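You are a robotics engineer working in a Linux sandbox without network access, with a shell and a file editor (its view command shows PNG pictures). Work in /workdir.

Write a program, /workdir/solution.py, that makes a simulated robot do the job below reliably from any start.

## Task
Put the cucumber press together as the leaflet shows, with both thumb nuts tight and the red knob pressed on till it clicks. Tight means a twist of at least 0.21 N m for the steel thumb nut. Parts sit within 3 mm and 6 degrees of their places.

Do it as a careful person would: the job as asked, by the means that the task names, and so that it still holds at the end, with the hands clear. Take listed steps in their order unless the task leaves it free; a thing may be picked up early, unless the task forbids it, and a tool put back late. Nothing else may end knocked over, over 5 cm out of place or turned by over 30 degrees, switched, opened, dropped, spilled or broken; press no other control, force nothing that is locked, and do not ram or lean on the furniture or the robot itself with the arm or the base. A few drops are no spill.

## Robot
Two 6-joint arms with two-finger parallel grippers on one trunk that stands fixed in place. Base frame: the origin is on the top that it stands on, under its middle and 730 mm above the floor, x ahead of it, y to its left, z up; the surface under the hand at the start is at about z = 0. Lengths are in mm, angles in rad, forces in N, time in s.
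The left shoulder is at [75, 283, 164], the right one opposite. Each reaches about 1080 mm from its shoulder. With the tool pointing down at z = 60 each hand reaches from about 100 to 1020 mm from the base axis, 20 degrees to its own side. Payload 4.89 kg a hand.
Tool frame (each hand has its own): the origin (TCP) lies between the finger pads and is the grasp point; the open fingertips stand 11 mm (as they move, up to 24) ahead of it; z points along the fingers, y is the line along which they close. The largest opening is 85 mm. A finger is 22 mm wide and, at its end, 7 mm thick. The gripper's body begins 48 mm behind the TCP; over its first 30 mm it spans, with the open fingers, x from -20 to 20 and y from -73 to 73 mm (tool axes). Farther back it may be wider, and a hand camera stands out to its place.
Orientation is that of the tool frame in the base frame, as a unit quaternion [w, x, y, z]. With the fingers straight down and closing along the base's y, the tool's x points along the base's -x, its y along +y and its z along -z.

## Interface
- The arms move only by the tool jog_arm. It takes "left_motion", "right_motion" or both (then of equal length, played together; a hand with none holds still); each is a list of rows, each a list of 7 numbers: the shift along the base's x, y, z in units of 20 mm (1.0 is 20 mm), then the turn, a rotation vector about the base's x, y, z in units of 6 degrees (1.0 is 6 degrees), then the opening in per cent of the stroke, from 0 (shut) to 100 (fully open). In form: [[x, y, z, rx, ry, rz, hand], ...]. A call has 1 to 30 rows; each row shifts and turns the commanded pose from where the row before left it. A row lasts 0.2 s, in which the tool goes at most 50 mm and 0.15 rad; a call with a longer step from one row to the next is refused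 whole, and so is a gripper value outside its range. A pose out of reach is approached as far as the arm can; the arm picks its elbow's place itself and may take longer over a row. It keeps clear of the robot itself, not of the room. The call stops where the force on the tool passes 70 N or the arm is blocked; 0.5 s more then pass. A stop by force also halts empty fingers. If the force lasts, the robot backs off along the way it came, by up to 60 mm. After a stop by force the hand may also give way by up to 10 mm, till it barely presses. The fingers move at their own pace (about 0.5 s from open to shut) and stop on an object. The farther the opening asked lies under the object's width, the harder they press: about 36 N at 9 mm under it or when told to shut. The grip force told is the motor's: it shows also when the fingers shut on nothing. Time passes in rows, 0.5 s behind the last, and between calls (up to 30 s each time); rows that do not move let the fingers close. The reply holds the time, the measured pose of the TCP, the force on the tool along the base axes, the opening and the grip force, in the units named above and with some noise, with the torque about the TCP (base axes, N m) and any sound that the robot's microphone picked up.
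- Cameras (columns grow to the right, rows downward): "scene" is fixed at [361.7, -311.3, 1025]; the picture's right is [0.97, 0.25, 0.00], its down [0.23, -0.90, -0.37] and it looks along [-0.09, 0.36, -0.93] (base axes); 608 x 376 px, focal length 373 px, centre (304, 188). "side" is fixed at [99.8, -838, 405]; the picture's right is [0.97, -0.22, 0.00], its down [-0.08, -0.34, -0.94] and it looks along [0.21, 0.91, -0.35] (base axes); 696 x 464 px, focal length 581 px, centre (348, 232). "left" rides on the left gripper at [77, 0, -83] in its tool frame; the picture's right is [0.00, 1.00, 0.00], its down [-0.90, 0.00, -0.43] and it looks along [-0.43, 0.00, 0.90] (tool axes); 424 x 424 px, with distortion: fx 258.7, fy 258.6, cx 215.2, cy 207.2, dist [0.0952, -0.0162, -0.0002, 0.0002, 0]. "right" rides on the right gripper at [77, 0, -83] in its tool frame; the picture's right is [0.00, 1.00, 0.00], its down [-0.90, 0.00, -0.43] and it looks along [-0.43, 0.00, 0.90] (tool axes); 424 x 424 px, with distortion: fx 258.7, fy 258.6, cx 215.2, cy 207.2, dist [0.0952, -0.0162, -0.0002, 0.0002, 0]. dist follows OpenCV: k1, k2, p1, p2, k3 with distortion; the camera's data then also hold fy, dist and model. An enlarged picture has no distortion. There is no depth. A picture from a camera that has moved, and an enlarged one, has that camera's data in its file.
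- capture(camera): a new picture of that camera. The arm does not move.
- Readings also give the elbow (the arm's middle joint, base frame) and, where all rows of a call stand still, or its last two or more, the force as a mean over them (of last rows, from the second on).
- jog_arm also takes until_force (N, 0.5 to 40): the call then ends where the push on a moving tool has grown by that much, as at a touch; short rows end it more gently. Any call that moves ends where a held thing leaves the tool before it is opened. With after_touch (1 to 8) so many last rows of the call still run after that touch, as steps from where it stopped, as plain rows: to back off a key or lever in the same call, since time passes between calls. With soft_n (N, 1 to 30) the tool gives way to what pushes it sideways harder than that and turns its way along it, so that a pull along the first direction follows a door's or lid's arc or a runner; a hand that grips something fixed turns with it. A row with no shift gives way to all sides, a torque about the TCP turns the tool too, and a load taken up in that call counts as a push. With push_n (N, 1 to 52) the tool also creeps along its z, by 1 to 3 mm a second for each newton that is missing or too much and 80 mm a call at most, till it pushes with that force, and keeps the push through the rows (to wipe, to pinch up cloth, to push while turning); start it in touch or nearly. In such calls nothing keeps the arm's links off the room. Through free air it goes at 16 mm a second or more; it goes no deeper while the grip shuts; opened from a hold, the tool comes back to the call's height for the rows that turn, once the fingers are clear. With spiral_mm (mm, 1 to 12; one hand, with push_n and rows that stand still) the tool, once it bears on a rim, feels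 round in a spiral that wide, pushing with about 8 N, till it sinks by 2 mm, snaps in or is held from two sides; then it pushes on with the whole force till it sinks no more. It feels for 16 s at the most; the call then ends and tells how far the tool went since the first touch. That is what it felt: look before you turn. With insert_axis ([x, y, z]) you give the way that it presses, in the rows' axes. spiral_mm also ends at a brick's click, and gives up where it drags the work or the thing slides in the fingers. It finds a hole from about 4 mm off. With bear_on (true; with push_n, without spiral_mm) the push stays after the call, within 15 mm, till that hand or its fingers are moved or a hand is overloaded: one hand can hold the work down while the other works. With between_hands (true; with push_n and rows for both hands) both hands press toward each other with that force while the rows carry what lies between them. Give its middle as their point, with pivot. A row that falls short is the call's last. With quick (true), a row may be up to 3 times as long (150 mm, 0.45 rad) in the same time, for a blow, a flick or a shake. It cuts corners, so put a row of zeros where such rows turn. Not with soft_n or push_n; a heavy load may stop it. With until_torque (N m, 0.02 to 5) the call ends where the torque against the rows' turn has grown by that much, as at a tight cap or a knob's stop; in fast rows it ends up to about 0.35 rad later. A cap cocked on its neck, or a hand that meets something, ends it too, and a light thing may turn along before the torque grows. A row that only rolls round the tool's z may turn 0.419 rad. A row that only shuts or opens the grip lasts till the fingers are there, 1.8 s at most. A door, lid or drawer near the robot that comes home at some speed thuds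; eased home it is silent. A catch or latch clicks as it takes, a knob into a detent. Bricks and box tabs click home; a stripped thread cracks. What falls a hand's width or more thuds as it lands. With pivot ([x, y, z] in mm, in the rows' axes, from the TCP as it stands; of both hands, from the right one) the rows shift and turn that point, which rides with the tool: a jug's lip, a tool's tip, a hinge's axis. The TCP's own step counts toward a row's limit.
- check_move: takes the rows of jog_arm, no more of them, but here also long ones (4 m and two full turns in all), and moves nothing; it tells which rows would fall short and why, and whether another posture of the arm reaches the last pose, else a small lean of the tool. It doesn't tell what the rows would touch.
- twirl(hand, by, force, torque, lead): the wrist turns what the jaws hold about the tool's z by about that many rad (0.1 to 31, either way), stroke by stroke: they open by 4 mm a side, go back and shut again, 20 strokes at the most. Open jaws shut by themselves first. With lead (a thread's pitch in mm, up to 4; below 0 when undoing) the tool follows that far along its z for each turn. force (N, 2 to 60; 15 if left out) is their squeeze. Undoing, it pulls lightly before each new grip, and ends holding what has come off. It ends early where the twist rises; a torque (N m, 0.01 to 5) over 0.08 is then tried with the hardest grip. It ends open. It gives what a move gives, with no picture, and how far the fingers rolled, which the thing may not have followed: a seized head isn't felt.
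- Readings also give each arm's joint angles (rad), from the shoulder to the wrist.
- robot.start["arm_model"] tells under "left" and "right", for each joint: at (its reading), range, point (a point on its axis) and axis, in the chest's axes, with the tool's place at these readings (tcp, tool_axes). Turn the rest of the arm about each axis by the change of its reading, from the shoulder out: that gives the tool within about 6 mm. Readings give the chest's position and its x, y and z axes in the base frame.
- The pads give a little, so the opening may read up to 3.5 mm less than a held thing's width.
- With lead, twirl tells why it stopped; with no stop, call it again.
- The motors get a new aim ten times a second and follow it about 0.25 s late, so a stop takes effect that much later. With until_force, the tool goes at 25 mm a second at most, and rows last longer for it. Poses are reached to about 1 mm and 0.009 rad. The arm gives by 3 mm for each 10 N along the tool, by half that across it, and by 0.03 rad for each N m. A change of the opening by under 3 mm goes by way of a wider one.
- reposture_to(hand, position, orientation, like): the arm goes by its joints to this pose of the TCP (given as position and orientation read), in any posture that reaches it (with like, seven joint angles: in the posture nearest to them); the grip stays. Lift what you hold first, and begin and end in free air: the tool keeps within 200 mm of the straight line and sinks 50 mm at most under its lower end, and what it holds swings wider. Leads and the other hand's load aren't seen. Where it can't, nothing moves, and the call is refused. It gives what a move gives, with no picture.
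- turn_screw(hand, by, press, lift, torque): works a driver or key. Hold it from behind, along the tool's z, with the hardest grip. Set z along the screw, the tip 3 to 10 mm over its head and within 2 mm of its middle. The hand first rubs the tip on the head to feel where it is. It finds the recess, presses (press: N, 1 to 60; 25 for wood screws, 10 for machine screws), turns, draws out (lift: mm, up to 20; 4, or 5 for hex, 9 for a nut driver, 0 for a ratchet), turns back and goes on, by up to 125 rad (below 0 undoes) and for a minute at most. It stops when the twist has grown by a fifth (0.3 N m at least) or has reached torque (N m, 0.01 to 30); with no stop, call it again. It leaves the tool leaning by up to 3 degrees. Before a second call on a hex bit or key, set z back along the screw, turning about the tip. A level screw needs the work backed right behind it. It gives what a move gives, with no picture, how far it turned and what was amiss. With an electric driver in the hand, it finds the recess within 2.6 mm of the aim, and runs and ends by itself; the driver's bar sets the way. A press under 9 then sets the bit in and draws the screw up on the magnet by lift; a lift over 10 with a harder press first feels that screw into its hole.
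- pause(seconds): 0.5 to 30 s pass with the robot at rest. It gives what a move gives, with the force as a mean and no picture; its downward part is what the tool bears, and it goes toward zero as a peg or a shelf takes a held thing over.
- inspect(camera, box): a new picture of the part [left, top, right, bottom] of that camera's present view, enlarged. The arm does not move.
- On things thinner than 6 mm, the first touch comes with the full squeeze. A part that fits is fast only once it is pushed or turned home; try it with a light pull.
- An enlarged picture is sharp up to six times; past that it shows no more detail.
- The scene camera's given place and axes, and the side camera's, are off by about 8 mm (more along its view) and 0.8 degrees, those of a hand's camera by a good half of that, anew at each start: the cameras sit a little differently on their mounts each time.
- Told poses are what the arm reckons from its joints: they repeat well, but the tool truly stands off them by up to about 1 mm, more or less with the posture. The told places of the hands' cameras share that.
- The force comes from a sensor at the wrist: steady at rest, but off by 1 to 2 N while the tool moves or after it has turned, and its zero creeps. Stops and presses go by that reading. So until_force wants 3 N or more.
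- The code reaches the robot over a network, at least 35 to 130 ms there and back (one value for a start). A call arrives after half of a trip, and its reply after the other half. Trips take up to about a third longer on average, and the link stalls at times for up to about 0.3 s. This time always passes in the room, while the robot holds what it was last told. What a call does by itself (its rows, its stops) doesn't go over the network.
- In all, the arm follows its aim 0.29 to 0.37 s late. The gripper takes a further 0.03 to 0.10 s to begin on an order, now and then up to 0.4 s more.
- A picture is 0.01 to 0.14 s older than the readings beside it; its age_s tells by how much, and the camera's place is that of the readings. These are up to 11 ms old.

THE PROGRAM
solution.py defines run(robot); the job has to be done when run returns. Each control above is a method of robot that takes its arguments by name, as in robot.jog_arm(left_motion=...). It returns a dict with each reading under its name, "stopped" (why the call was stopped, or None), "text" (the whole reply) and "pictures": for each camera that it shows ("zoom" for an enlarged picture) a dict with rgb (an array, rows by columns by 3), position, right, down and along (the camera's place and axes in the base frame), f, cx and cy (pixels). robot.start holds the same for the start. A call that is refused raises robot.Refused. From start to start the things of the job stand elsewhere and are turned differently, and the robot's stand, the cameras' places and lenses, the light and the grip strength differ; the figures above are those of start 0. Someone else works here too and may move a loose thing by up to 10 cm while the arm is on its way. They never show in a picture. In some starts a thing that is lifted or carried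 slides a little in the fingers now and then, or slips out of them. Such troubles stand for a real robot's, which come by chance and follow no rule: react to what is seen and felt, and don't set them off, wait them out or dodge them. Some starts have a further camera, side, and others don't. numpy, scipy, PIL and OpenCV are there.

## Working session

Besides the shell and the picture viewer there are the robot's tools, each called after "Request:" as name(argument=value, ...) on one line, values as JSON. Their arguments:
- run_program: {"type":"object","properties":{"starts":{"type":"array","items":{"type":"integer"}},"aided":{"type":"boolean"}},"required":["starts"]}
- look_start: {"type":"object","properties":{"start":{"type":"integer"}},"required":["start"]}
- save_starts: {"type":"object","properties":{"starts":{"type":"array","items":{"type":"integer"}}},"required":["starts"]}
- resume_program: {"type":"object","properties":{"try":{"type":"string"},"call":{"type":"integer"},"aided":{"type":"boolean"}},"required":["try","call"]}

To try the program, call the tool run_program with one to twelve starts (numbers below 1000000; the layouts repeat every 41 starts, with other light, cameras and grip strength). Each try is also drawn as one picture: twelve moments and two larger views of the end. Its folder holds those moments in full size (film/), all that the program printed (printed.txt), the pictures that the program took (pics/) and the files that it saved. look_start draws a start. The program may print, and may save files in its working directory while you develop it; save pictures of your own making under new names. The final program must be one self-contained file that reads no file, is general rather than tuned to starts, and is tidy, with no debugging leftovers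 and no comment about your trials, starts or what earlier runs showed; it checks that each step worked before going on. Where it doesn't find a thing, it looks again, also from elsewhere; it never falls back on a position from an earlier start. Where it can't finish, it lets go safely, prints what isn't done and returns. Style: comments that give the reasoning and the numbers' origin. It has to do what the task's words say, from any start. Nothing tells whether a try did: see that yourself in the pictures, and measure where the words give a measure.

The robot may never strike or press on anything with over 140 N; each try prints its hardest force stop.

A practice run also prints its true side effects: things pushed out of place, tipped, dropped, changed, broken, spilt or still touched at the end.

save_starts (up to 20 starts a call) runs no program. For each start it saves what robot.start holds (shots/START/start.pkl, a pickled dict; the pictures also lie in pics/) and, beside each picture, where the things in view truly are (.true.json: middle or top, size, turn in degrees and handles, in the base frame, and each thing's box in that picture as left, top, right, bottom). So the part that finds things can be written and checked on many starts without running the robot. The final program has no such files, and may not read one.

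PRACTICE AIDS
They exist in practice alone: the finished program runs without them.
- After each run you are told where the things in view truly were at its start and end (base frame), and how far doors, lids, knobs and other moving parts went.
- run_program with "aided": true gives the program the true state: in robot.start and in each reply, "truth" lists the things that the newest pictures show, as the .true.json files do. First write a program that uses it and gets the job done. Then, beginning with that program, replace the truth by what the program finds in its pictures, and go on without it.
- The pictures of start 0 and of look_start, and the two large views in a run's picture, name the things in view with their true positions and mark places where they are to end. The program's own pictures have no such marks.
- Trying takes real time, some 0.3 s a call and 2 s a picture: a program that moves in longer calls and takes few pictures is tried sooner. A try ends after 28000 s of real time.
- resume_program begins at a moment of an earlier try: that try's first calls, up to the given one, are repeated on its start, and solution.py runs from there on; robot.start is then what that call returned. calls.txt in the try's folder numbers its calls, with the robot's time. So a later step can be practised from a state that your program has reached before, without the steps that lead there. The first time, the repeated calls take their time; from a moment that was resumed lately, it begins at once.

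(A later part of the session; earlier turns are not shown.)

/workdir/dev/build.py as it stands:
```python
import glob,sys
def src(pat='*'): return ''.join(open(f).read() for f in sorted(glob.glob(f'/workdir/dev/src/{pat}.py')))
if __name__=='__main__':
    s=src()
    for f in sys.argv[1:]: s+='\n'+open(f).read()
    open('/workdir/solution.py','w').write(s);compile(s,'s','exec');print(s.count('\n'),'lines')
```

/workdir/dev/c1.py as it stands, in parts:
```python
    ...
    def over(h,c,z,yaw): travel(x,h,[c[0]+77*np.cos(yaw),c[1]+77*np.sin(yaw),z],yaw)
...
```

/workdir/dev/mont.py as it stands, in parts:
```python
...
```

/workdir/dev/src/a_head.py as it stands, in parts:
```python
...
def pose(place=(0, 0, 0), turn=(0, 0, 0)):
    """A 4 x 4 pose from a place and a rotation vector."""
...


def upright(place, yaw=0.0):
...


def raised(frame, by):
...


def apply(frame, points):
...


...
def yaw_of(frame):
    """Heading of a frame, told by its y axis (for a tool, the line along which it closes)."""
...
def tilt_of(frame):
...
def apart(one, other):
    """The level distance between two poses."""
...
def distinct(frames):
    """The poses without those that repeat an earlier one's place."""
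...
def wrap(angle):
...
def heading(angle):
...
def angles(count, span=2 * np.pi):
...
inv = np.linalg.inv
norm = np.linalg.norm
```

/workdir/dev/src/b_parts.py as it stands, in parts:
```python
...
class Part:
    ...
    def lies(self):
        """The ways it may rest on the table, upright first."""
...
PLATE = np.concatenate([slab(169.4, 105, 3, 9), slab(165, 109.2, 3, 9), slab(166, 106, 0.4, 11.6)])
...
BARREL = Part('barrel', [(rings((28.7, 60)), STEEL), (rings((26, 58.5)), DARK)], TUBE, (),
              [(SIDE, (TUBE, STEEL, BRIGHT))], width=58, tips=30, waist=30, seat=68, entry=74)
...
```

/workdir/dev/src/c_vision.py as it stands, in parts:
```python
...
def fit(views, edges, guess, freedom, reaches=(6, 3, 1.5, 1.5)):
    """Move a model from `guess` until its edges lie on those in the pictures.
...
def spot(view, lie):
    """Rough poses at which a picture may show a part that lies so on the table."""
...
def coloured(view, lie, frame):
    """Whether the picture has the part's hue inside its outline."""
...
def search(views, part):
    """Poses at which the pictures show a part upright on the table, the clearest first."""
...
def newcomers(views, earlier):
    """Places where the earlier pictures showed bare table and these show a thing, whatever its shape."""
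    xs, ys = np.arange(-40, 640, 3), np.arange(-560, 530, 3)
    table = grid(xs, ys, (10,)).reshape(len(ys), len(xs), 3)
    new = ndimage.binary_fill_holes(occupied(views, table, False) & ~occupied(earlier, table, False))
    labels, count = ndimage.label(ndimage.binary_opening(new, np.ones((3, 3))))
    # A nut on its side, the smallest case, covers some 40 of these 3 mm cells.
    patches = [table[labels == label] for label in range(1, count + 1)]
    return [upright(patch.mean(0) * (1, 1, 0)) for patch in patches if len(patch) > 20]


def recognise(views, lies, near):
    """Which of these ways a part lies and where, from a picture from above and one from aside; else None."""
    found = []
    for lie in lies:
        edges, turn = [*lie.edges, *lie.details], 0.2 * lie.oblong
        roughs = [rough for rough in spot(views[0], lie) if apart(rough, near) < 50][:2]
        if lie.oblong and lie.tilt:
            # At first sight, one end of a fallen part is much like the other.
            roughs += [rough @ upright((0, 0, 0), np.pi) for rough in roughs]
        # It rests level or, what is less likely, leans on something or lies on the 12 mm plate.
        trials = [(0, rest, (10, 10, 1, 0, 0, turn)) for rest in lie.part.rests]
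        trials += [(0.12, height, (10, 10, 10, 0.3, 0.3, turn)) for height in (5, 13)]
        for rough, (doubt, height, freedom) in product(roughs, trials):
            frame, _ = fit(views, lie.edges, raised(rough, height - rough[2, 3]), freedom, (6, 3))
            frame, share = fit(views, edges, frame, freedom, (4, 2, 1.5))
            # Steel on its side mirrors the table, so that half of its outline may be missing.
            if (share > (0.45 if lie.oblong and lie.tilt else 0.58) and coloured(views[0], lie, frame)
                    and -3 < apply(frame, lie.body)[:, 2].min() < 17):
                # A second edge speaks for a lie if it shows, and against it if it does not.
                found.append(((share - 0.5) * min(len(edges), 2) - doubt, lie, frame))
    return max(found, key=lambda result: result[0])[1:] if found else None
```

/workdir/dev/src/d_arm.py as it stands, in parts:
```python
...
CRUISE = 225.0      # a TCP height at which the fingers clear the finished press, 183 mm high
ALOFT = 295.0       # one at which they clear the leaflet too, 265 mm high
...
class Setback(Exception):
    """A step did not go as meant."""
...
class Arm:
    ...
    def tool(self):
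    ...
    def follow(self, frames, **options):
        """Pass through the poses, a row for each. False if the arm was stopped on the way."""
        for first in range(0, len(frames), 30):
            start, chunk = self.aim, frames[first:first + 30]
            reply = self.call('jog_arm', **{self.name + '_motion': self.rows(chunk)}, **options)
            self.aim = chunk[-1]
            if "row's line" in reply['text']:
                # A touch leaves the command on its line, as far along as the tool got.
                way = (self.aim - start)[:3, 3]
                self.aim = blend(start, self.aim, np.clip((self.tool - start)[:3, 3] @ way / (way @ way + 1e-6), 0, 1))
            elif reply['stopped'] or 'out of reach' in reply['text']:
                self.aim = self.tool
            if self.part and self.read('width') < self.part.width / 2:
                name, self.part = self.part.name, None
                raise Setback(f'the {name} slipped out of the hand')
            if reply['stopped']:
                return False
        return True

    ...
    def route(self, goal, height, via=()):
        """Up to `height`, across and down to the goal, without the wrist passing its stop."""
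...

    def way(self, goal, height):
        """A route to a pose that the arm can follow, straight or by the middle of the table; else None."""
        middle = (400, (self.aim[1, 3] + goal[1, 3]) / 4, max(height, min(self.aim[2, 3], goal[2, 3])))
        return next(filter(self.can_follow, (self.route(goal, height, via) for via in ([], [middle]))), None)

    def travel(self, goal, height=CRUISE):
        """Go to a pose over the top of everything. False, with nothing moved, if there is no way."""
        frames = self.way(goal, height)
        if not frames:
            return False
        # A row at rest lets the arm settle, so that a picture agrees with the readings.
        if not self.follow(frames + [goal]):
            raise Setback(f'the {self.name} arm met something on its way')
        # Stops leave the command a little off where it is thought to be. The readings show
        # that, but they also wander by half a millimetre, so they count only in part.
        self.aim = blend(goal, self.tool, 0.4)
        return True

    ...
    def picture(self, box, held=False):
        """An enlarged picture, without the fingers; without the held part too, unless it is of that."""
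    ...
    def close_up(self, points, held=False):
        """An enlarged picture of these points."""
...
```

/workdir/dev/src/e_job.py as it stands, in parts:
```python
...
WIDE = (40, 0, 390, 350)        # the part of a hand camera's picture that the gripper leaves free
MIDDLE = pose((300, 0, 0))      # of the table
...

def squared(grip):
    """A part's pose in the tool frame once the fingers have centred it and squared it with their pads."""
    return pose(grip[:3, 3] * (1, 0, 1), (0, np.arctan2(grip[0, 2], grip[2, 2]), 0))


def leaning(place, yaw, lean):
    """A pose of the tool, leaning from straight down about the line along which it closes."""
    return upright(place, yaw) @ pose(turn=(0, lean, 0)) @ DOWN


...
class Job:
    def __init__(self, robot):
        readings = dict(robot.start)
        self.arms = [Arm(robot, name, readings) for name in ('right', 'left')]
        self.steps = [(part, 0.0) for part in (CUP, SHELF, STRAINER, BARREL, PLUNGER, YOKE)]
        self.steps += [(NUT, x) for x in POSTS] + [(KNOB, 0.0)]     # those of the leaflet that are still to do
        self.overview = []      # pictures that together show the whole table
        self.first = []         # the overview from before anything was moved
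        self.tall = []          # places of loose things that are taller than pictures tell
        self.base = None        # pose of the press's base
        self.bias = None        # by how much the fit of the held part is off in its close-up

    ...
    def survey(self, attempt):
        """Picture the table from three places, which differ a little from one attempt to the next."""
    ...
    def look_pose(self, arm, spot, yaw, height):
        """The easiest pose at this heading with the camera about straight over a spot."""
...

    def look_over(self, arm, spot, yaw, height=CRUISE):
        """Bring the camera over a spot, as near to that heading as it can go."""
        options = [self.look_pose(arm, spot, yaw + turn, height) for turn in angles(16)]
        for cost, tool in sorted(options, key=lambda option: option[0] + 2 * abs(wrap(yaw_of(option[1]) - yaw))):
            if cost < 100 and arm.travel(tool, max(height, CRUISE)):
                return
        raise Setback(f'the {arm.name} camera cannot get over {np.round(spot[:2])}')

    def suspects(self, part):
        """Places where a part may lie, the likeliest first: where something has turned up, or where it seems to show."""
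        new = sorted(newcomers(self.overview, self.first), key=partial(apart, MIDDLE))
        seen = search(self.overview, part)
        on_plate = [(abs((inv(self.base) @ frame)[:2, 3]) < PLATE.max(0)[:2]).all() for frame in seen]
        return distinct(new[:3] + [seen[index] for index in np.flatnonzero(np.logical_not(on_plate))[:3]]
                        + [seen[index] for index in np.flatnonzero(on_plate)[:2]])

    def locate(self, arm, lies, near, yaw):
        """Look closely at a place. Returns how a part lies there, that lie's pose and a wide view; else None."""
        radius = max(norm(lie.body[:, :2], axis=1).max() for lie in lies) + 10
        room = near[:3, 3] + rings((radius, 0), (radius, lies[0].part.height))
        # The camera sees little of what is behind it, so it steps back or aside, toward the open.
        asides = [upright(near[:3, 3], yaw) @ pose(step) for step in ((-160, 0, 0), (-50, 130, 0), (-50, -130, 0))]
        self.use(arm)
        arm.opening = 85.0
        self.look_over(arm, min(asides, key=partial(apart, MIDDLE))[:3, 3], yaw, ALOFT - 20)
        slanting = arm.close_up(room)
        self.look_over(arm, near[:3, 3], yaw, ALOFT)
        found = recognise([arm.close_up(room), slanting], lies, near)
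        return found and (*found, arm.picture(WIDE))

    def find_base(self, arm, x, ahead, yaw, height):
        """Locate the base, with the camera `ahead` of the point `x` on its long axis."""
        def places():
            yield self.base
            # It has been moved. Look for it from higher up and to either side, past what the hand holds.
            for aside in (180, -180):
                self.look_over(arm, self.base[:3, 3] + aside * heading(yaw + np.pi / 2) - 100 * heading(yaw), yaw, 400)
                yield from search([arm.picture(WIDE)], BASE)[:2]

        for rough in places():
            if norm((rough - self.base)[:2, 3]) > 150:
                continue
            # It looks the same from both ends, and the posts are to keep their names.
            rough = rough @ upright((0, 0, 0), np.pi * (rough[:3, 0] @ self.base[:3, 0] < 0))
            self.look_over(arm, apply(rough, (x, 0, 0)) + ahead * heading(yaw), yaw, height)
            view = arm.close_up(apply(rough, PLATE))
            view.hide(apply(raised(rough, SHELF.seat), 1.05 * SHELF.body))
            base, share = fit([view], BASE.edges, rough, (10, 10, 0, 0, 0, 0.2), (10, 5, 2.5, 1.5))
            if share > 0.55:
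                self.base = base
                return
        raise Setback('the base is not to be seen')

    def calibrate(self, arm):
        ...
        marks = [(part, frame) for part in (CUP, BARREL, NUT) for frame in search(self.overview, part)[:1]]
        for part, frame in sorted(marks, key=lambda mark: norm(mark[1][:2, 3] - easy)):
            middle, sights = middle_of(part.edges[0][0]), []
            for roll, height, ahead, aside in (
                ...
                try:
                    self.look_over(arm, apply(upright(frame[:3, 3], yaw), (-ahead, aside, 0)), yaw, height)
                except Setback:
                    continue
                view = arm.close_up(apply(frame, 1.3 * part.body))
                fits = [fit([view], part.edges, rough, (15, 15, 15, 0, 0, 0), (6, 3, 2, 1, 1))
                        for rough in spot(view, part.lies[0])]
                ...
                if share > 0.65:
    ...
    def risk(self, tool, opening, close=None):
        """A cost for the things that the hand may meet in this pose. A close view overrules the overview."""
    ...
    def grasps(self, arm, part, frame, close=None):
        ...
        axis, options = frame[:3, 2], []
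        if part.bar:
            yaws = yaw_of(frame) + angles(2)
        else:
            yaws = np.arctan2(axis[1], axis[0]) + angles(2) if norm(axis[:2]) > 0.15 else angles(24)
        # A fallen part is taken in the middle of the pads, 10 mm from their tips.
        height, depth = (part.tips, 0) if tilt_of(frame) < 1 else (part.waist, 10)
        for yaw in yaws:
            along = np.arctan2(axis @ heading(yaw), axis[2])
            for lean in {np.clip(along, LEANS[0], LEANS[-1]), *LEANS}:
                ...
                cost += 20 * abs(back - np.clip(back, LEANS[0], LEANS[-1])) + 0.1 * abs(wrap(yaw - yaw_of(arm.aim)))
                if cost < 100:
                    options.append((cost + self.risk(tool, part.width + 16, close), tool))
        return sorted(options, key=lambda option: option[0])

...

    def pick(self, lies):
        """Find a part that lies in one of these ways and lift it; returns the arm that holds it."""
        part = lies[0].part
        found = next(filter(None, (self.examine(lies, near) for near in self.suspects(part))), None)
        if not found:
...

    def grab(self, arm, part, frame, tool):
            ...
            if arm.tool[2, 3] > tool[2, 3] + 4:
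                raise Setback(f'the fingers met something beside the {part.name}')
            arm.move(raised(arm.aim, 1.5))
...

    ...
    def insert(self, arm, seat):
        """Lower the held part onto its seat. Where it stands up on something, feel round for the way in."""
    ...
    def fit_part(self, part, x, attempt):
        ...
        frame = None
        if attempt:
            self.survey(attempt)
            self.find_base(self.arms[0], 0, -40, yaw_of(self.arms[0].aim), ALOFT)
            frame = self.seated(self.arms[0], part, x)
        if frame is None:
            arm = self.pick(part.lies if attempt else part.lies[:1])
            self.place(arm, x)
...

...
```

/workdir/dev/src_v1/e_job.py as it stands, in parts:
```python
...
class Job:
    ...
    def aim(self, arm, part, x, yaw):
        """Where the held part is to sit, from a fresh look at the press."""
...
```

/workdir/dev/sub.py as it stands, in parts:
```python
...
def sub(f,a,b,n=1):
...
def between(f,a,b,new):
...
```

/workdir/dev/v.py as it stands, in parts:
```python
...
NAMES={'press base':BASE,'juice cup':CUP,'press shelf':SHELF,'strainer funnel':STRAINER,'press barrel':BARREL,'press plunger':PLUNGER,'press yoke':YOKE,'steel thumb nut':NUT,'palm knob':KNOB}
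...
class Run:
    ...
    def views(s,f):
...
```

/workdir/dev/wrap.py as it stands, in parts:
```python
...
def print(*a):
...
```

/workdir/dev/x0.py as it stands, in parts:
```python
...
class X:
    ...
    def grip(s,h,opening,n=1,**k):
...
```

```bash
cd /workdir; dev/L 024_start24 425 468 230 | grep -v "^4[3-6][0-9] check" | tail -22;  dev/L 024_start24 425 468 260 | grep check | head -3; dev/L 024_start17 380 404 200 | grep -E "NEW|SEARCH|RECOG|PRINT"; grep RECOG runs/024_start17/log.txt | cut -c1-190 | grep -v NONE
```

```text
426 553s l travel<park<use<locate n29 [119.5,131.2,693.8] F [0.0,-0.5,0.2] M [0.07,0.0,-0.02] w 85.1 0.1 
427 check r can_follow<way<travel<look_over<locate right hand would fall short: row 8,9,10,11,12,13,14,15,16,17,18,19,20 (row 8: the arm would meet the other arm; short by 7.0 mm and 0.017 rad; no clear posture reaches the last po
428 check r can_follow<way<travel<look_over<locate right hand would fall short: row 27,28 (row 27: the arm would meet the other arm; short by 6.0 mm and 0.017 rad; no clear posture reaches the last pose from here; it does with the
429 check r can_follow<way<travel<look_over<locate right hand would fall short: row 8,9,10,11,12,13,14,15,16,17,18,19,20 (row 8: the arm would meet the other arm; short by 21.0 mm and 0.035 rad; no clear posture reaches the last p
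435 562s r travel<look_over<locate<examine n29 [113.2,373.4,274.9] F [-0.1,0.2,-0.4] M [-0.02,-0.02,0.0] w 85.1 0.0 
PRINT Setback: the right camera cannot get over [ 1. 409.].
467 572s r move<withdraw<persist n1 [113.4,373.4,275.0] F [0.1,0.2,-1.3] M [-0.01,0.01,0.0] w 85.1 0.1 right hand out of reach,approached as far as the arm can: row 1 (row 1: the arm would meet the other arm; short by 20.0 mm and 
427 check r can_follow<way<travel<look_over<locate right hand would fall short: row 8,9,10,11,12,13,14,15,16,17,18,19,20 (row 8: the arm would meet the other arm; short by 7.0 mm and 0.017 rad; no clear posture reaches the last pose from here; it does with the
428 check r can_follow<way<travel<look_over<locate right hand would fall short: row 27,28 (row 27: the arm would meet the other arm; short by 6.0 mm and 0.017 rad; no clear posture reaches the last pose from here; it does with the tool turned by [0.0,0.262,0.0
429 check r can_follow<way<travel<look_over<locate right hand would fall short: row 8,9,10,11,12,13,14,15,16,17,18,19,20 (row 8: the arm would meet the other arm; short by 21.0 mm and 0.035 rad; no clear posture reaches the last pose from here; it does with th
PRINT Setback: DROP strainer.
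 SEARCH plunger [385,386,389,390,393,394] [array([ 279.,-268., 0.]),array([369.,177., 0.]),array([ 363.,-442., 0.]),array([ 400.,-474., 0.])] 0.7s
 NEW [array([ -2.,-541.]),array([ 381.,-540.]),array([ 283.,-494.]),array([ 418.,-483.]),array([ 358.,-446.]),array([ 8.,-286.]),array([ 596.,-253.]),array([331., 54.]),array([632.,227.]),array([225.,
 SEARCH strainer [385,386,389,390,393,394] [array([ 361.,-439., 0.]),array([ 281.,-262., 0.])] 0.9s
   RECOG juice cup [85, 82] [ 127. -128.]  tilt 0 q0.97 [ 126.6 -128.3   13. ] TRUE juice cup [126.0, -128.0, 13.0] tilt 0
   RECOG juice cup [140, 137] [  43. -166.]  tilt 180 q0.99 [  47.5 -165.7   13.5] TRUE juice cup [47.0, -166.0, 13.0] tilt 180
   RECOG juice cup [187, 184] [ 403. -210.]  tilt 0 q0.99 [ 402.1 -208.6   13.2] TRUE juice cup [402.0, -209.0, 13.0] tilt 0
   RECOG shelf [243, 240] [313. 279.]  tilt 0 q0.89 [311.7 278.7  14.7] TRUE press shelf [311.0, 278.0, 15.0] tilt 0
   RECOG shelf [296, 293] [ 215. -203.]  tilt 0 q0.91 [ 214.  -203.3    3.2] TRUE press shelf [213.0, -204.0, 3.0] tilt 0
   RECOG strainer [363, 360] [255. 173.]  tilt 0 q0.87 [253.6 172.4  16.5] TRUE strainer funnel [253.0, 172.0, 16.0] tilt 0
   RECOG strainer [431, 428] [ 361. -439.]  tilt 144 q0.96 [ 363.  -438.8   25.9] TRUE strainer funnel [359.0, -443.0, 17.0] tilt 36
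   RECOG strainer [467, 464] [ 356. -448.]  tilt 144 q0.96 [ 363.1 -438.8   25.4] TRUE strainer funnel [359.0, -443.0, 17.0] tilt 36
   RECOG strainer [503, 500] [ 357. -447.]  tilt 144 q0.98 [ 363.1 -438.6   25.5] TRUE strainer funnel [359.0, -443.0, 17.0] tilt 36
   RECOG strainer [561, 558] [ 360. -443.]  tilt 35 q0.92 [ 357.4 -442.2   17.2] TRUE strainer funnel [357.0, -442.0, 16.0] tilt 35
   RECOG strainer [595, 592] [ 355. -448.]  tilt 35 q0.91 [ 357.5 -442.1   17.7] TRUE strainer funnel [357.0, -442.0, 16.0] tilt 35
   RECOG strainer [629, 626] [ 356. -447.]  tilt 35 q0.90 [ 357.4 -442.    17.2] TRUE strainer funnel [357.0, -442.0, 16.0] tilt 35
   RECOG strainer [689, 686] [ 360. -443.]  tilt 35 q0.92 [ 357.5 -442.1   17. ] TRUE strainer funnel [357.0, -442.0, 16.0] tilt 35
   RECOG strainer [723, 720] [ 355. -448.]  tilt 35 q0.91 [ 357.5 -442.    17.8] TRUE strainer funnel [357.0, -442.0, 16.0] tilt 35
   RECOG strainer [757, 754] [ 356. -446.]  tilt 35 q0.91 [ 357.3 -442.2   16.7] TRUE strainer funnel [357.0, -442.0, 16.0] tilt 35
```

```bash
cd /workdir/dev; cat show.py; cat v.py; python3 show.py 024_start17 recog STRAINER 400 4
```

```text
# show.py RUN[,RUN] who[,who] [NAME,NAME] [size] [cols]
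from v import *
a=sys.argv+['']*4;size=int(a[4] or 300);ims=[]
for name in a[1].split(','):
    R=Run(name)
    for f in R.fits:
        if (f['who'] in a[2].split(',') or str(f['views'][-1]) in a[2].split(',')) and (a[3] in('','-') or f['name'] in a[3].split(',')):
            E=f.get('edges') or globals().get(f['name'],[]);E=E.edges if isinstance(E,Part) else E
            for v in R.views(f):
                sc=size/v.log.shape[0];ims.append(label(draw(v,E,f['frame'],sc=sc),'%s %s %d q%.2f'%(name[9:],f['who'],v.n,f['q'])))
cols=int(a[5] or 5);ims=[cv2.resize(i,(size,size)) for i in ims[:30]];ims+=[ims[0]*0]*(-len(ims)%cols)
cv2.imwrite('/tmp/m.png',np.vstack([np.hstack(ims[i:i+cols]) for i in range(0,len(ims),cols)]));print(len(ims))
import sys,time;sys.path.insert(0,'/workdir/dev')
from u import *
from mont import mont
from build import src
exec(src('[abc]_*'))
NAMES={'press base':BASE,'juice cup':CUP,'press shelf':SHELF,'strainer funnel':STRAINER,'press barrel':BARREL,'press plunger':PLUNGER,'press yoke':YOKE,'steel thumb nut':NUT,'palm knob':KNOB}
def tpose(t): return upright((*t['centre'][:2],t['foot_top_z'][0]),np.radians(t['yaw']))
def draw(view,edges,T,im=None,sc=1,col=(0,255,255)):
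    if im is None: im=cv2.resize(np.uint8(np.exp(view.log)-11.5)[:,:,::-1],None,fx=sc,fy=sc,interpolation=cv2.INTER_CUBIC)
    for pts,*_ in edges:
        p,n=view.outline(apply(T,pts),20)
        for u in view.project(p):
            if abs(u).max()<5000: cv2.circle(im,tuple(np.int32(((u+.5)*sc-.5)*16).tolist()),10,col,-1,cv2.LINE_AA,4)
    return im
def label(im,t): cv2.putText(im,t,(3,14),0,0.45,(0,255,255),1);return im
class Run:
    def __init__(s,name):
        s.d='/workdir/runs/'+name;s.S=pickle.load(open(s.d+'/rec.pkl','rb'));s.fits=s.S['fits'];s.name=name
        fs=sorted(glob.glob(s.d+'/pics/*_zoom.png'),key=lambda f:int(f.split('/')[-1].split('_')[0]))
        ks=sorted(s.S['views']);s.files=dict(zip(ks,fs[-len(ks):]))
    def view(s,n,mount=None,cam=None):
        p,h,c,sh=s.S['views'][n];p=dict(p,rgb=cv2.imread(s.files[n])[:,:,::-1])
        if cam is None: cam=Camera();cam.mount=np.eye(4) if mount is None else mount
        v=View(p,cam);v.clear=np.unpackbits(c)[:sh[0]*sh[1]].reshape(sh);v.n=n;v.hand=h;return v
    def views(s,f):
        cam=Camera();cam.mount=f['mount'];return [s.view(n,cam=cam) for n in f['views']]
    def true(s,n,key,near=None):
        T=[t for t in s.S['truth'].get(n) or [] if t['name'].endswith(key)]
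        return min(T,key=lambda t:0 if near is None else norm(near[:2]-t['centre'][:2])) if T else None
20
```

View /tmp/m.png

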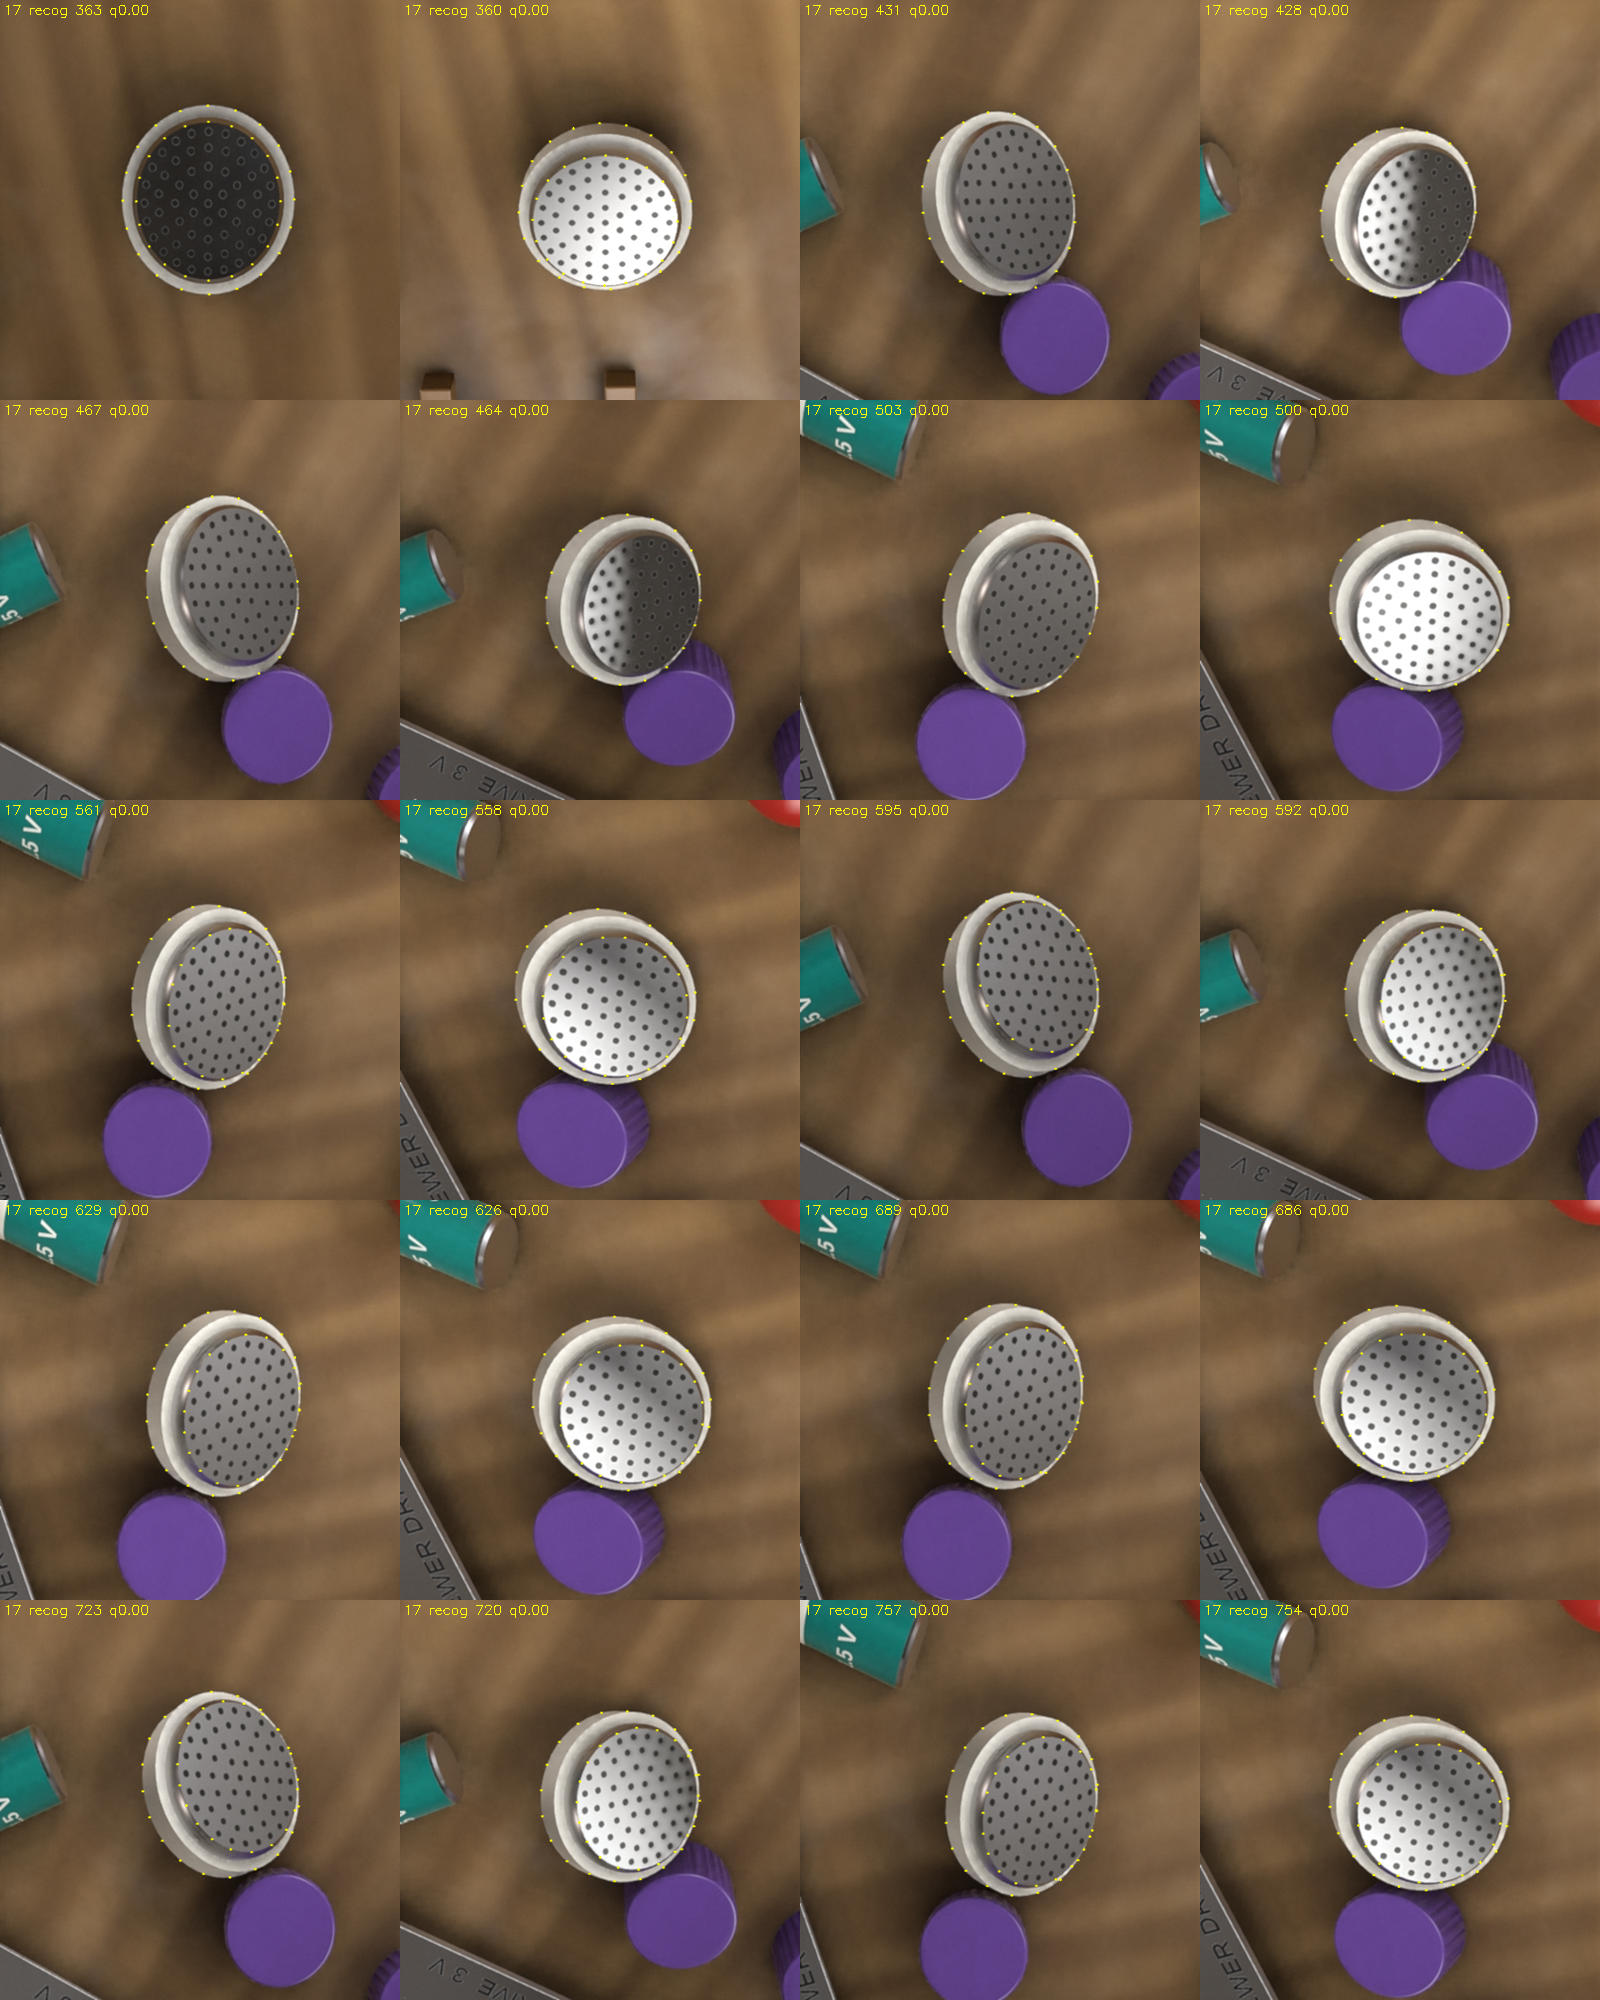

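```bash
cd /workdir/dev; cat > r1.py <<'E'
# r1.py RUN viewnr : all trials of one recognise call
from v import *
np.set_printoptions(precision=1,suppress=True)
R=Run(sys.argv[1]);rec=[r for r in R.S['recs'] if r['views'][0]==int(sys.argv[2])][0]
P=[p for p in NAMES.values() if p.name==rec['name']][0];views=R.views(rec);near=rec['near'];print(rec['true'])
for lie in P.lies:
    edges, turn = [*lie.edges, *lie.details], 0.2 * lie.oblong
    roughs = [rough for rough in spot(views[0], lie) if apart(rough, near) < 50][:2]
    if lie.oblong and lie.tilt: roughs += [rough @ upright((0, 0, 0), np.pi) for rough in roughs]
    trials = [(0, rest, (10, 10, 1, 0, 0, turn)) for rest in lie.part.rests]+[(0.12, height, (10, 10, 10, 0.3, 0.3, turn)) for height in (5, 13)]
    for rough in roughs:
        o=[]
        for doubt,height,freedom in trials:
            frame, _ = fit(views, lie.edges, raised(rough, height - rough[2, 3]), freedom, (6, 3))
            frame, share = fit(views, edges, frame, freedom, (4, 2, 1.5))
            o.append('q%.2f t%.0f y%.0f z%.0f c%d'%(share,np.degrees(tilt_of(frame@lie.pose)),np.degrees(yaw_of(frame)),apply(frame, lie.body)[:, 2].min(),coloured(views[0],lie,frame)))
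        print('%.0f'%np.degrees(lie.tilt),rough[:3,3],'%.0f'%np.degrees(yaw_of(rough)),' | '.join(o))
E
python3 r1.py 024_start17 431
```

```text
{'name': 'strainer funnel', 'centre': [359.0, -443.0, 17.0], 'size': [58.0, 58.0, 32.0], 'yaw': 100.0, 'tilt': 36, 'foot_top_z': [-20.0, 53.0]}
0 [ 358. -440.    0.] -0 q0.28 t0 y-0 z0 c1 | q0.28 t17 y-1 z2 c1 | q0.27 t17 y-1 z2 c1
0 [ 402. -460.    0.] -0 q0.15 t0 y-0 z-0 c1 | q0.27 t11 y0 z-5 c1 | q0.21 t20 y2 z5 c1
35 [ 358. -440.    0.] 150 q0.34 t35 y156 z2 c1 | q0.39 t33 y153 z6 c1 | q0.39 t32 y151 z6 c1
35 [ 402. -464.    0.] -90 q0.18 t35 y-101 z-0 c1 | q0.22 t24 y-91 z2 c1 | q0.21 t35 y-96 z10 c1
35 [ 358. -440.    0.] -30 q0.23 t35 y-24 z0 c1 | q0.29 t25 y-28 z3 c1 | q0.29 t24 y-21 z2 c1
35 [ 402. -464.    0.] 90 q0.11 t35 y113 z-0 c1 | q0.11 t9 y85 z-4 c1 | q0.16 t29 y103 z12 c1
90 [ 398. -468.    0.] 90 q0.27 t90 y90 z-1 c0 | q0.22 t88 y88 z-7 c0 | q0.23 t88 y88 z1 c0
90 [ 354. -448.    0.] -140 q0.24 t90 y-143 z0 c1 | q0.27 t96 y-138 z-3 c1 | q0.29 t95 y-138 z3 c1
90 [ 398. -468.    0.] -90 q0.28 t90 y-98 z0 c0 | q0.30 t83 y-97 z2 c0 | q0.28 t85 y-93 z3 c0
90 [ 354. -448.    0.] 40 q0.26 t90 y40 z-0 c1 | q0.24 t93 y42 z3 c1 | q0.23 t91 y41 z4 c1
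180 [ 362. -440.    0.] -0 q0.41 t180 y-0 z-0 c1 | q0.96 t144 y6 z-1 c1 | q0.96 t144 y6 z-1 c1
```

```bash
cd /workdir/dev; cat d5.py; cat sub.py; cat drop.py | head -50
```

```text
from v import *
ims=[]
for run in sys.argv[1].split(','):
    R=Run('023_start'+run);cam=Camera();cam.mount=R.S['mounts']['right'];OV=[R.view(n,cam=cam) for n in R.S['ov']];O1=[R.view(n,cam=cam) for n in sorted(R.S['views'])[:6]]
    xs,ys=np.arange(-40,640,3),np.arange(-600,600,3);G=grid(xs,ys,(10,)).reshape(len(ys),len(xs),3)
    now,first=occupied(OV,G,False),occupied(O1,G,False)
    im=np.uint8(np.dstack([first*160,now*160,(now&~first)*255]));im[~np.any([v.shows(G) for v in OV],0)]=60
    im=cv2.resize(im,None,fx=2,fy=2,interpolation=0)
    for t,_ in R.S['drops']:
        p=(int((t['centre'][0]+40)/1.5),int((t['centre'][1]+600)/1.5));cv2.putText(im,'.%s%d'%(t['name'].split()[-1][:3],t['tilt']),p,0,.45,(255,255,255),1)
    ims.append(im)
    if run in('23','25'):
        for v in OV:
            for r in spot(v,CUP.lies[0])[:2]:
                f,q=fit_standing(v,CUP.lies[0],r)
                if q>.25:
                    c=sample(v.log,v.project(apply(f,rings((10,20),(22,25)))));print(run,v.n,f[:2,3].round(),q,coloured(v,CUP.lies[0],f),np.percentile(c[:,::2]-c[:,1:2],(20,50,80),axis=0).T)
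cv2.imwrite('/tmp/m.png',np.hstack(ims))
import os;os.chdir('/workdir/dev/src')
def sub(f,a,b,n=1):
    s=open(f).read();assert a in s,a;open(f,'w').write(s.replace(a,b) if n==0 else s.replace(a,b,n))
def between(f,a,b,new):
    s=open(f).read();i=s.index(a);j=s.index(b,i+1) if b else len(s);open(f,'w').write(s[:i]+new+s[j:])
def _run(robot):
    import zlib
    job=Job(robot);job.prepare(0);rng=np.random.default_rng(zlib.crc32(str(robot.start['right_position']).encode()))
    R=job.arms[0];_S['drops']=[]
    for part,_ in list(job.steps):
        try:
            arm=job.pick(part)
            for _ in range(300):
                sp=np.array([rng.uniform(170,420),rng.uniform(-280,280),0]);yaw=arm.posture(upright(sp)@DOWN)[0]+rng.choice([-1,1])*rng.uniform(1.8,2.5)
                if norm((sp-job.base[:3,3])[:2])<150 or occupied(job.overview,sp+rings((10,0),(30,0),(50,0))).any(): continue
                g=upright(sp+(0,0,250),yaw)@DOWN;g2=g@pose(turn=(0,-rng.uniform(1.0,1.9),0))
                if arm.strain(g)<5 and arm.can_follow(arm.route(g,260)+line(g,g2,20)): break
            arm.travel(g,job.carry_height(arm));arm.move(g2);arm.part=None;arm.open_to(85);arm.move(g)
        except Setback as e:
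            print(e);job.withdraw()
        robot.pause(seconds=3)
    job.survey(0);_S['ov']=[v.n for v in job.overview];_S['mounts']={a.name:a.camera.mount for a in job.arms};_S['base']=job.base
    T={}
    for n in _S['ov']:
        for t in _S['truth'][n]: T[t['name'],tuple(np.round(np.array(t['centre'])/20))]=t
    for t in sorted(T.values(),key=lambda t:-t['centre'][1]):
        nm=t['name'].split()[-1]
        if nm not in 'cup shelf funnel barrel plunger yoke nut knob'.split(): continue
        c=np.array(t['centre'],float);ns=[];r={'shelf':80,'yoke':80,'plunger':55,'barrel':42,'nut':18,'knob':24}.get(nm,32)
        try:
            yaw=R.posture(upright(c)@DOWN)[0]+rng.uniform(-1.5,1.5)
            for aside in (0,170):
                job.look_over(R,c-aside*heading(yaw),yaw,ALOFT if not aside else CRUISE);ns.append(R.close_up(c+grid((-r,r),(-r,r))).n)
        except Setback as e: print(e)
        _S['drops'].append((t,ns));_print(nm,t['tilt'],end='; ')
```

```bash
cd /workdir/dev; cat > r2.py <<'E'
# r2.py PATTERN.. : regression of recognise on recorded looks; prints only mismatches
from v import *
from multiprocessing import Pool
np.set_printoptions(precision=1,suppress=True);cv2.setNumThreads(1)
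def one(name):
    R=Run(name);cases=[];out=[];ok=0
    for t,ns in R.S.get('drops',[]):
        if len(ns)==2: cases.append((NAMES[t['name']],9,dict(views=ns,mount=R.S['mounts']['right']),upright((*t['centre'][:2],0)),t))
    for r in R.S.get('recs',[]): cases.append(([p for p in NAMES.values() if p.name==r['name']][0],r['n'],r,r['near'],r['true']))
    for P,n,r,near,t in cases:
        t0=time.process_time();res=recognise(R.views(r),P.lies[:n] if 'all' not in sys.argv else P.lies,near);dt=time.process_time()-t0
        there=t and NAMES.get(t['name']) is P and norm(near[:2,3]-t['centre'][:2])<45 and t['centre'][2]<60
        s='none'
        if res:
            f=res[1]@res[0].pose;e=apply(f,(0,0,P.height/2))-t['centre'];tl=np.degrees(tilt_of(f));s='tilt %.0f err %s'%(tl,e)
            good=there and norm(e)<4 and (abs(tl-t['tilt'])<7 or (P.bar or P is BARREL) and abs(180-tl-t['tilt'])<7)
        else: good=not there
        ok+=bool(good)
        if not good: out.append('%s %s %s: %s; true %s tilt %s z %s (%.1fs)'%(name,r['views'][0],P.name,s,t['name'],t['tilt'],t['centre'][2],dt))
    return ok,out
if __name__=='__main__':
    names=sorted(d.split('/')[-1] for p in sys.argv[1:] for d in glob.glob('/workdir/runs/%s*'%p));n=0
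    for ok,out in Pool(2).map(one,names,1):
        n+=ok
        for o in out: print(o)
    print(n,'ok')
E
export OMP_NUM_THREADS=1; time python3 r2.py 023 024
python3 - <<'E'
import sys;sys.path.insert(0,'/workdir/dev')
from sub import *
sub('c_vision.py',"""            # At first sight, one end of a fallen part is much like the other.
            roughs += [rough @ upright((0, 0, 0), np.pi) for rough in roughs]""","""            # At first sight, a fallen part looks much the same at several headings.
            roughs = [rough @ upright((0, 0, 0), yaw) for rough in roughs for yaw in angles(8)]""")
sub('c_vision.py',"edges, turn = [*lie.edges, *lie.details], 0.2 * lie.oblong","edges, turn = [*lie.edges, *lie.details], 0.4 * lie.oblong")
E
time python3 r2.py 023 024
```

```text
023_start24 334 strainer: none; true strainer funnel tilt 15 z 25.0 (2.3s)
023_start25 316 yoke: none; true press yoke tilt 170 z 18.0 (0.8s)
023_start27 309 juice cup: none; true juice cup tilt 0 z 13.0 (0.6s)
023_start27 315 yoke: none; true press yoke tilt 90 z 17.0 (0.5s)
023_start6 355 plunger: none; true press plunger tilt 104 z 16.0 (0.8s)
024_start17 431 strainer: tilt 144 err [4.  4.2 8.9]; true strainer funnel tilt 36 z 17.0 (2.2s)
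024_start17 467 strainer: tilt 144 err [4.1 4.2 8.4]; true strainer funnel tilt 36 z 17.0 (2.1s)
024_start17 503 strainer: tilt 144 err [4.1 4.4 8.5]; true strainer funnel tilt 36 z 17.0 (1.7s)
106 ok
023_start24 334 strainer: none; true strainer funnel tilt 15 z 25.0 (4.7s)
023_start25 316 yoke: none; true press yoke tilt 170 z 18.0 (0.9s)
023_start27 309 juice cup: none; true juice cup tilt 0 z 13.0 (1.7s)
023_start27 315 yoke: none; true press yoke tilt 90 z 17.0 (0.6s)
023_start6 355 plunger: none; true press plunger tilt 104 z 16.0 (1.5s)
109 ok
real	1m13.975s
user	1m59.103s
sys	0m1.113s

real	2m24.380s
user	3m46.332s
sys	0m1.261s
```

```bash
cd /workdir/dev; cat > /tmp/a.py <<'E'
import sys;sys.path.insert(0,'/workdir/dev')
from v import *
ims=[]
for run,n in (('24',334),('27',309),('6',355)):
    R=Run('023_start'+run)
    for t,ns in R.S['drops']:
        if ns[0]==n:
            for k in ns: ims.append(cv2.resize(cv2.imread(R.files[k]),(260,260)))
cv2.imwrite('/tmp/m.png',np.hstack(ims))
E
python3 /tmp/a.py
```

```text
(no output)
```

View /tmp/m.png

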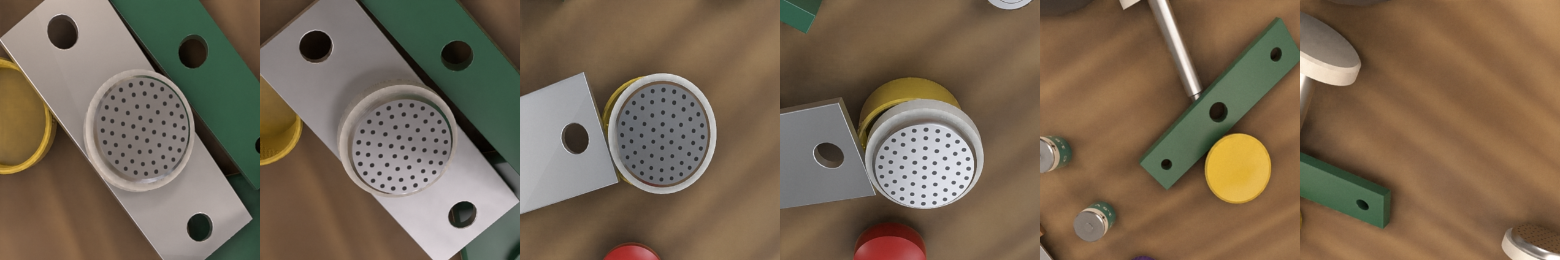

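```bash
cd /workdir/dev; python3 - <<'E'
import sys;sys.path.insert(0,'/workdir/dev')
from sub import *
J='e_job.py';A='d_arm.py'
sub(A,"""            if reply['stopped']:
                return False
        return True""","""            if reply['stopped'] or norm((self.aim - chunk[-1])[:3, 3]) > 5:
                return False
        return True""")
between(A,"    def way(self","    def travel",'''    def way(self, goal, height):
        """A route that the arm can follow: straight, by the middle of the table, or under the other arm; else None."""
        middle = (400, (self.aim[1, 3] + goal[1, 3]) / 4, max(height, min(self.aim[2, 3], goal[2, 3])))
        routes = (self.route(goal, *option) for option in ((height, []), (height, [middle]), (CRUISE, [middle])))
        return next(filter(self.can_follow, routes), None)

''')
between(J,"    def look_over(","    def locate",'''    def look_over(self, arm, spot, yaw, height=CRUISE):
        """Bring the camera over a spot, as near to that heading as it can go. False if it cannot get there."""
        options = [self.look_pose(arm, spot, yaw + turn, height) for turn in angles(16)]
        options.sort(key=lambda option: option[0] + 2 * abs(wrap(yaw_of(option[1]) - yaw)))
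        return any(cost < 100 and arm.travel(tool, max(height, CRUISE)) for cost, tool in options)

    def suspects(self, part, trail):
        """Places where a part may lie, the likeliest first. `trail` is where a hand has lost it or left it, if any."""
        new = sorted(newcomers(self.overview, self.first), key=partial(apart, MIDDLE if trail is None else trail))
        close = [frame for frame in new[:2] if trail is not None and apart(frame, trail) < 120]
        free, on_plate = [], []
        for frame in search(self.overview, part):
            (on_plate if (abs((inv(self.base) @ frame)[:2, 3]) < PLATE.max(0)[:2]).all() else free).append(frame)
        return distinct(close + free[:3] + new[:5] + on_plate[:2])

''')
sub(J,"""        self.look_over(arm, min(asides, key=partial(apart, MIDDLE))[:3, 3], yaw, ALOFT - 20)
        slanting = arm.close_up(room)
        self.look_over(arm, near[:3, 3], yaw, ALOFT)
        found = recognise([arm.close_up(room), slanting], lies, near)
        return found and (*found, arm.picture(WIDE))""","""        views = [arm.close_up(room) for over in (min(asides, key=partial(apart, MIDDLE)), near)
                 if self.look_over(arm, over[:3, 3], yaw, ALOFT)]
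        found = recognise(views[::-1], lies, near) if len(views) == 2 else None
        return found and (*found, arm.picture(WIDE))""")
sub(J,"""            self.look_over(arm, apply(rough, (x, 0, 0)) + ahead * heading(yaw), yaw, height)
""","""            if not self.look_over(arm, apply(rough, (x, 0, 0)) + ahead * heading(yaw), yaw, height):
                continue
""")
sub(J,"""                try:
                    self.look_over(arm, apply(upright(frame[:3, 3], yaw), (-ahead, aside, 0)), yaw, height)
                except Setback:
                    continue
""","""                if not self.look_over(arm, apply(upright(frame[:3, 3], yaw), (-ahead, aside, 0)), yaw, height):
                    continue
""")
sub(J,"    def pick(self, lies):","    def pick(self, lies, trail=None):")
sub(J,"self.suspects(part))","self.suspects(part, trail))")
sub(J,"""        if attempt:
            self.survey(attempt)
            self.find_base(self.arms[0]""","""        trail = min((arm.aim for arm in self.arms), key=lambda tool: tool[2, 3])
        if attempt:
            self.survey(attempt)
            self.find_base(self.arms[0]""")
sub(J,"self.pick(part.lies if attempt else part.lies[:1])","self.pick(part.lies, trail) if attempt else self.pick(part.lies[:1])")
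between(J,"def squared","def leaning",'''def squared(grip):
    """A part's pose in the tool frame once the pads have centred and squared it, unless it is too far askew for that."""
    if abs(grip[1, 2]) > 0.12:
        return grip
    return pose(grip[:3, 3] * (1, 0, 1), (0, np.arctan2(grip[0, 2], grip[2, 2]), 0))


''')
between(J,"        if part.bar:\n            yaws = yaw_of(frame)","        # A fallen part is taken",'''        if part.bar:
            yaws = yaw_of(frame) + angles(2)
        else:
            yaws = np.arctan2(axis[1], axis[0]) + angles(24)
        # The pads should close square to the part's axis, and they hold it up to some 20 degrees off.
        skews = abs(heading(yaws + np.pi / 2) @ axis) * (norm(axis[:2]) > 0.12)
''')
sub(J,"        for yaw in yaws:\n","        for yaw, skew in zip(yaws[skews < 0.35], skews[skews < 0.35]):\n")
sub(J,"""                if cost < 100:
                    options.append((cost + self.risk(tool, part.width + 16, close), tool))""","""                cost += 60 * skew + 15 * sum(apart(tool, other) < 15 and abs(tool[:3, 1] @ other[:3, 1]) > 0.98
                                             for other in self.blocked)
                if cost < 100:
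                    options.append((cost + self.risk(tool, part.width + 16, close), tool))""")
sub(J,"""                raise Setback(f'the fingers met something beside the {part.name}')""","""                self.blocked.append(tool)
                raise Setback(f'the fingers met something beside the {part.name}')""")
sub(J,"        self.base = None        # pose","        self.blocked = []       # grips at which the fingers have met something\n        self.base = None        # pose")
sub('c_vision.py',"xs, ys = np.arange(-40, 640, 3), np.arange(-560, 530, 3)","xs, ys = np.arange(0, 590, 3), np.arange(-560, 530, 3)")
E
grep -n "yaws\|skew" src/e_job.py; grep -c "out of reach" ../runs/022*/log.txt; grep -h "out of reach" ../runs/02[012]*/log.txt | cut -c1-330 | head -5
```

```text
17:    """A part's pose in the tool frame once the pads have centred and squared it, unless it is too far askew for that."""
181:            yaws = yaw_of(frame) + angles(2)
183:            yaws = np.arctan2(axis[1], axis[0]) + angles(24)
185:        skews = abs(heading(yaws + np.pi / 2) @ axis) * (norm(axis[:2]) > 0.12)
188:        for yaw, skew in zip(yaws[skews < 0.35], skews[skews < 0.35]):
198:                cost += 60 * skew + 15 * sum(apart(tool, other) < 15 and abs(tool[:3, 1] @ other[:3, 1]) > 0.98
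../runs/022_start14/log.txt:0
../runs/022_start16/log.txt:1
../runs/022_start17/log.txt:0
../runs/022_start18/log.txt:0
../runs/022_start20/log.txt:0
../runs/022_start22/log.txt:0
../runs/022_start24/log.txt:1
../runs/022_start25/log.txt:0
../runs/022_start26/log.txt:0
../runs/022_start27/log.txt:0
../runs/022_start28/log.txt:2
../runs/022_start29/log.txt:0
403 562s jog_a r tighten<persist n13 [112.0, -96.2, 164.1] F [-0.8, 1.3, 0.5] M [-0.2, -0.06, 0.06] w 39.6 0.1 ey429 right hand out of reach, approached as far as the arm can: row 4 (row 4: joint 6 at its end (1 is at the shoulder); short by 1.0 mm and 0.14 rad)
409 546s jog_a r tighten<persist n13 [123.5, -189.3, 163.6] F [0.5, 1.5, 2.2] M [-0.19, 0.04, 0.03] w 40.3 0.0 ey430 right hand out of reach, approached as far as the arm can: row 5 (row 5: joint 6 at its end (1 is at the shoulder); short by 1.0 mm and 0.262 rad)
406 570s jog_a r tighten<persist n13 [137.7, -169.0, 163.5] F [2.6, 1.6, -2.0] M [-0.25, 0.42, -0.04] w 40.0 0.1 ey431 right hand out of reach, approached as far as the arm can: row 12 (row 12: joint 6 at its end (1 is at the shoulder); short by 1.0 mm and 0.244 rad)
529 742s jog_a r tighten<persist n13 [134.0, -47.9, 163.8] F [2.3, 1.0, -1.4] M [-0.15, 0.36, -0.02] w 40.5 0.0 ey431 right hand out of reach, approached as far as the arm can: row 7 (row 7: joint 6 at its end (1 is at the shoulder); short by 2.0 mm and 0.349 rad)
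402 541s jog_a r tighten<persist n13 [198.2, 4.6, 163.7] F [1.3, -1.2, -1.1] M [0.21, 0.17, -0.05] w 39.9 0.1 ey431 right hand out of reach, approached as far as the arm can: row 6 (row 6: joint 6 at its end (1 is at the shoulder); short by 1.0 mm and 0.122 rad)
```

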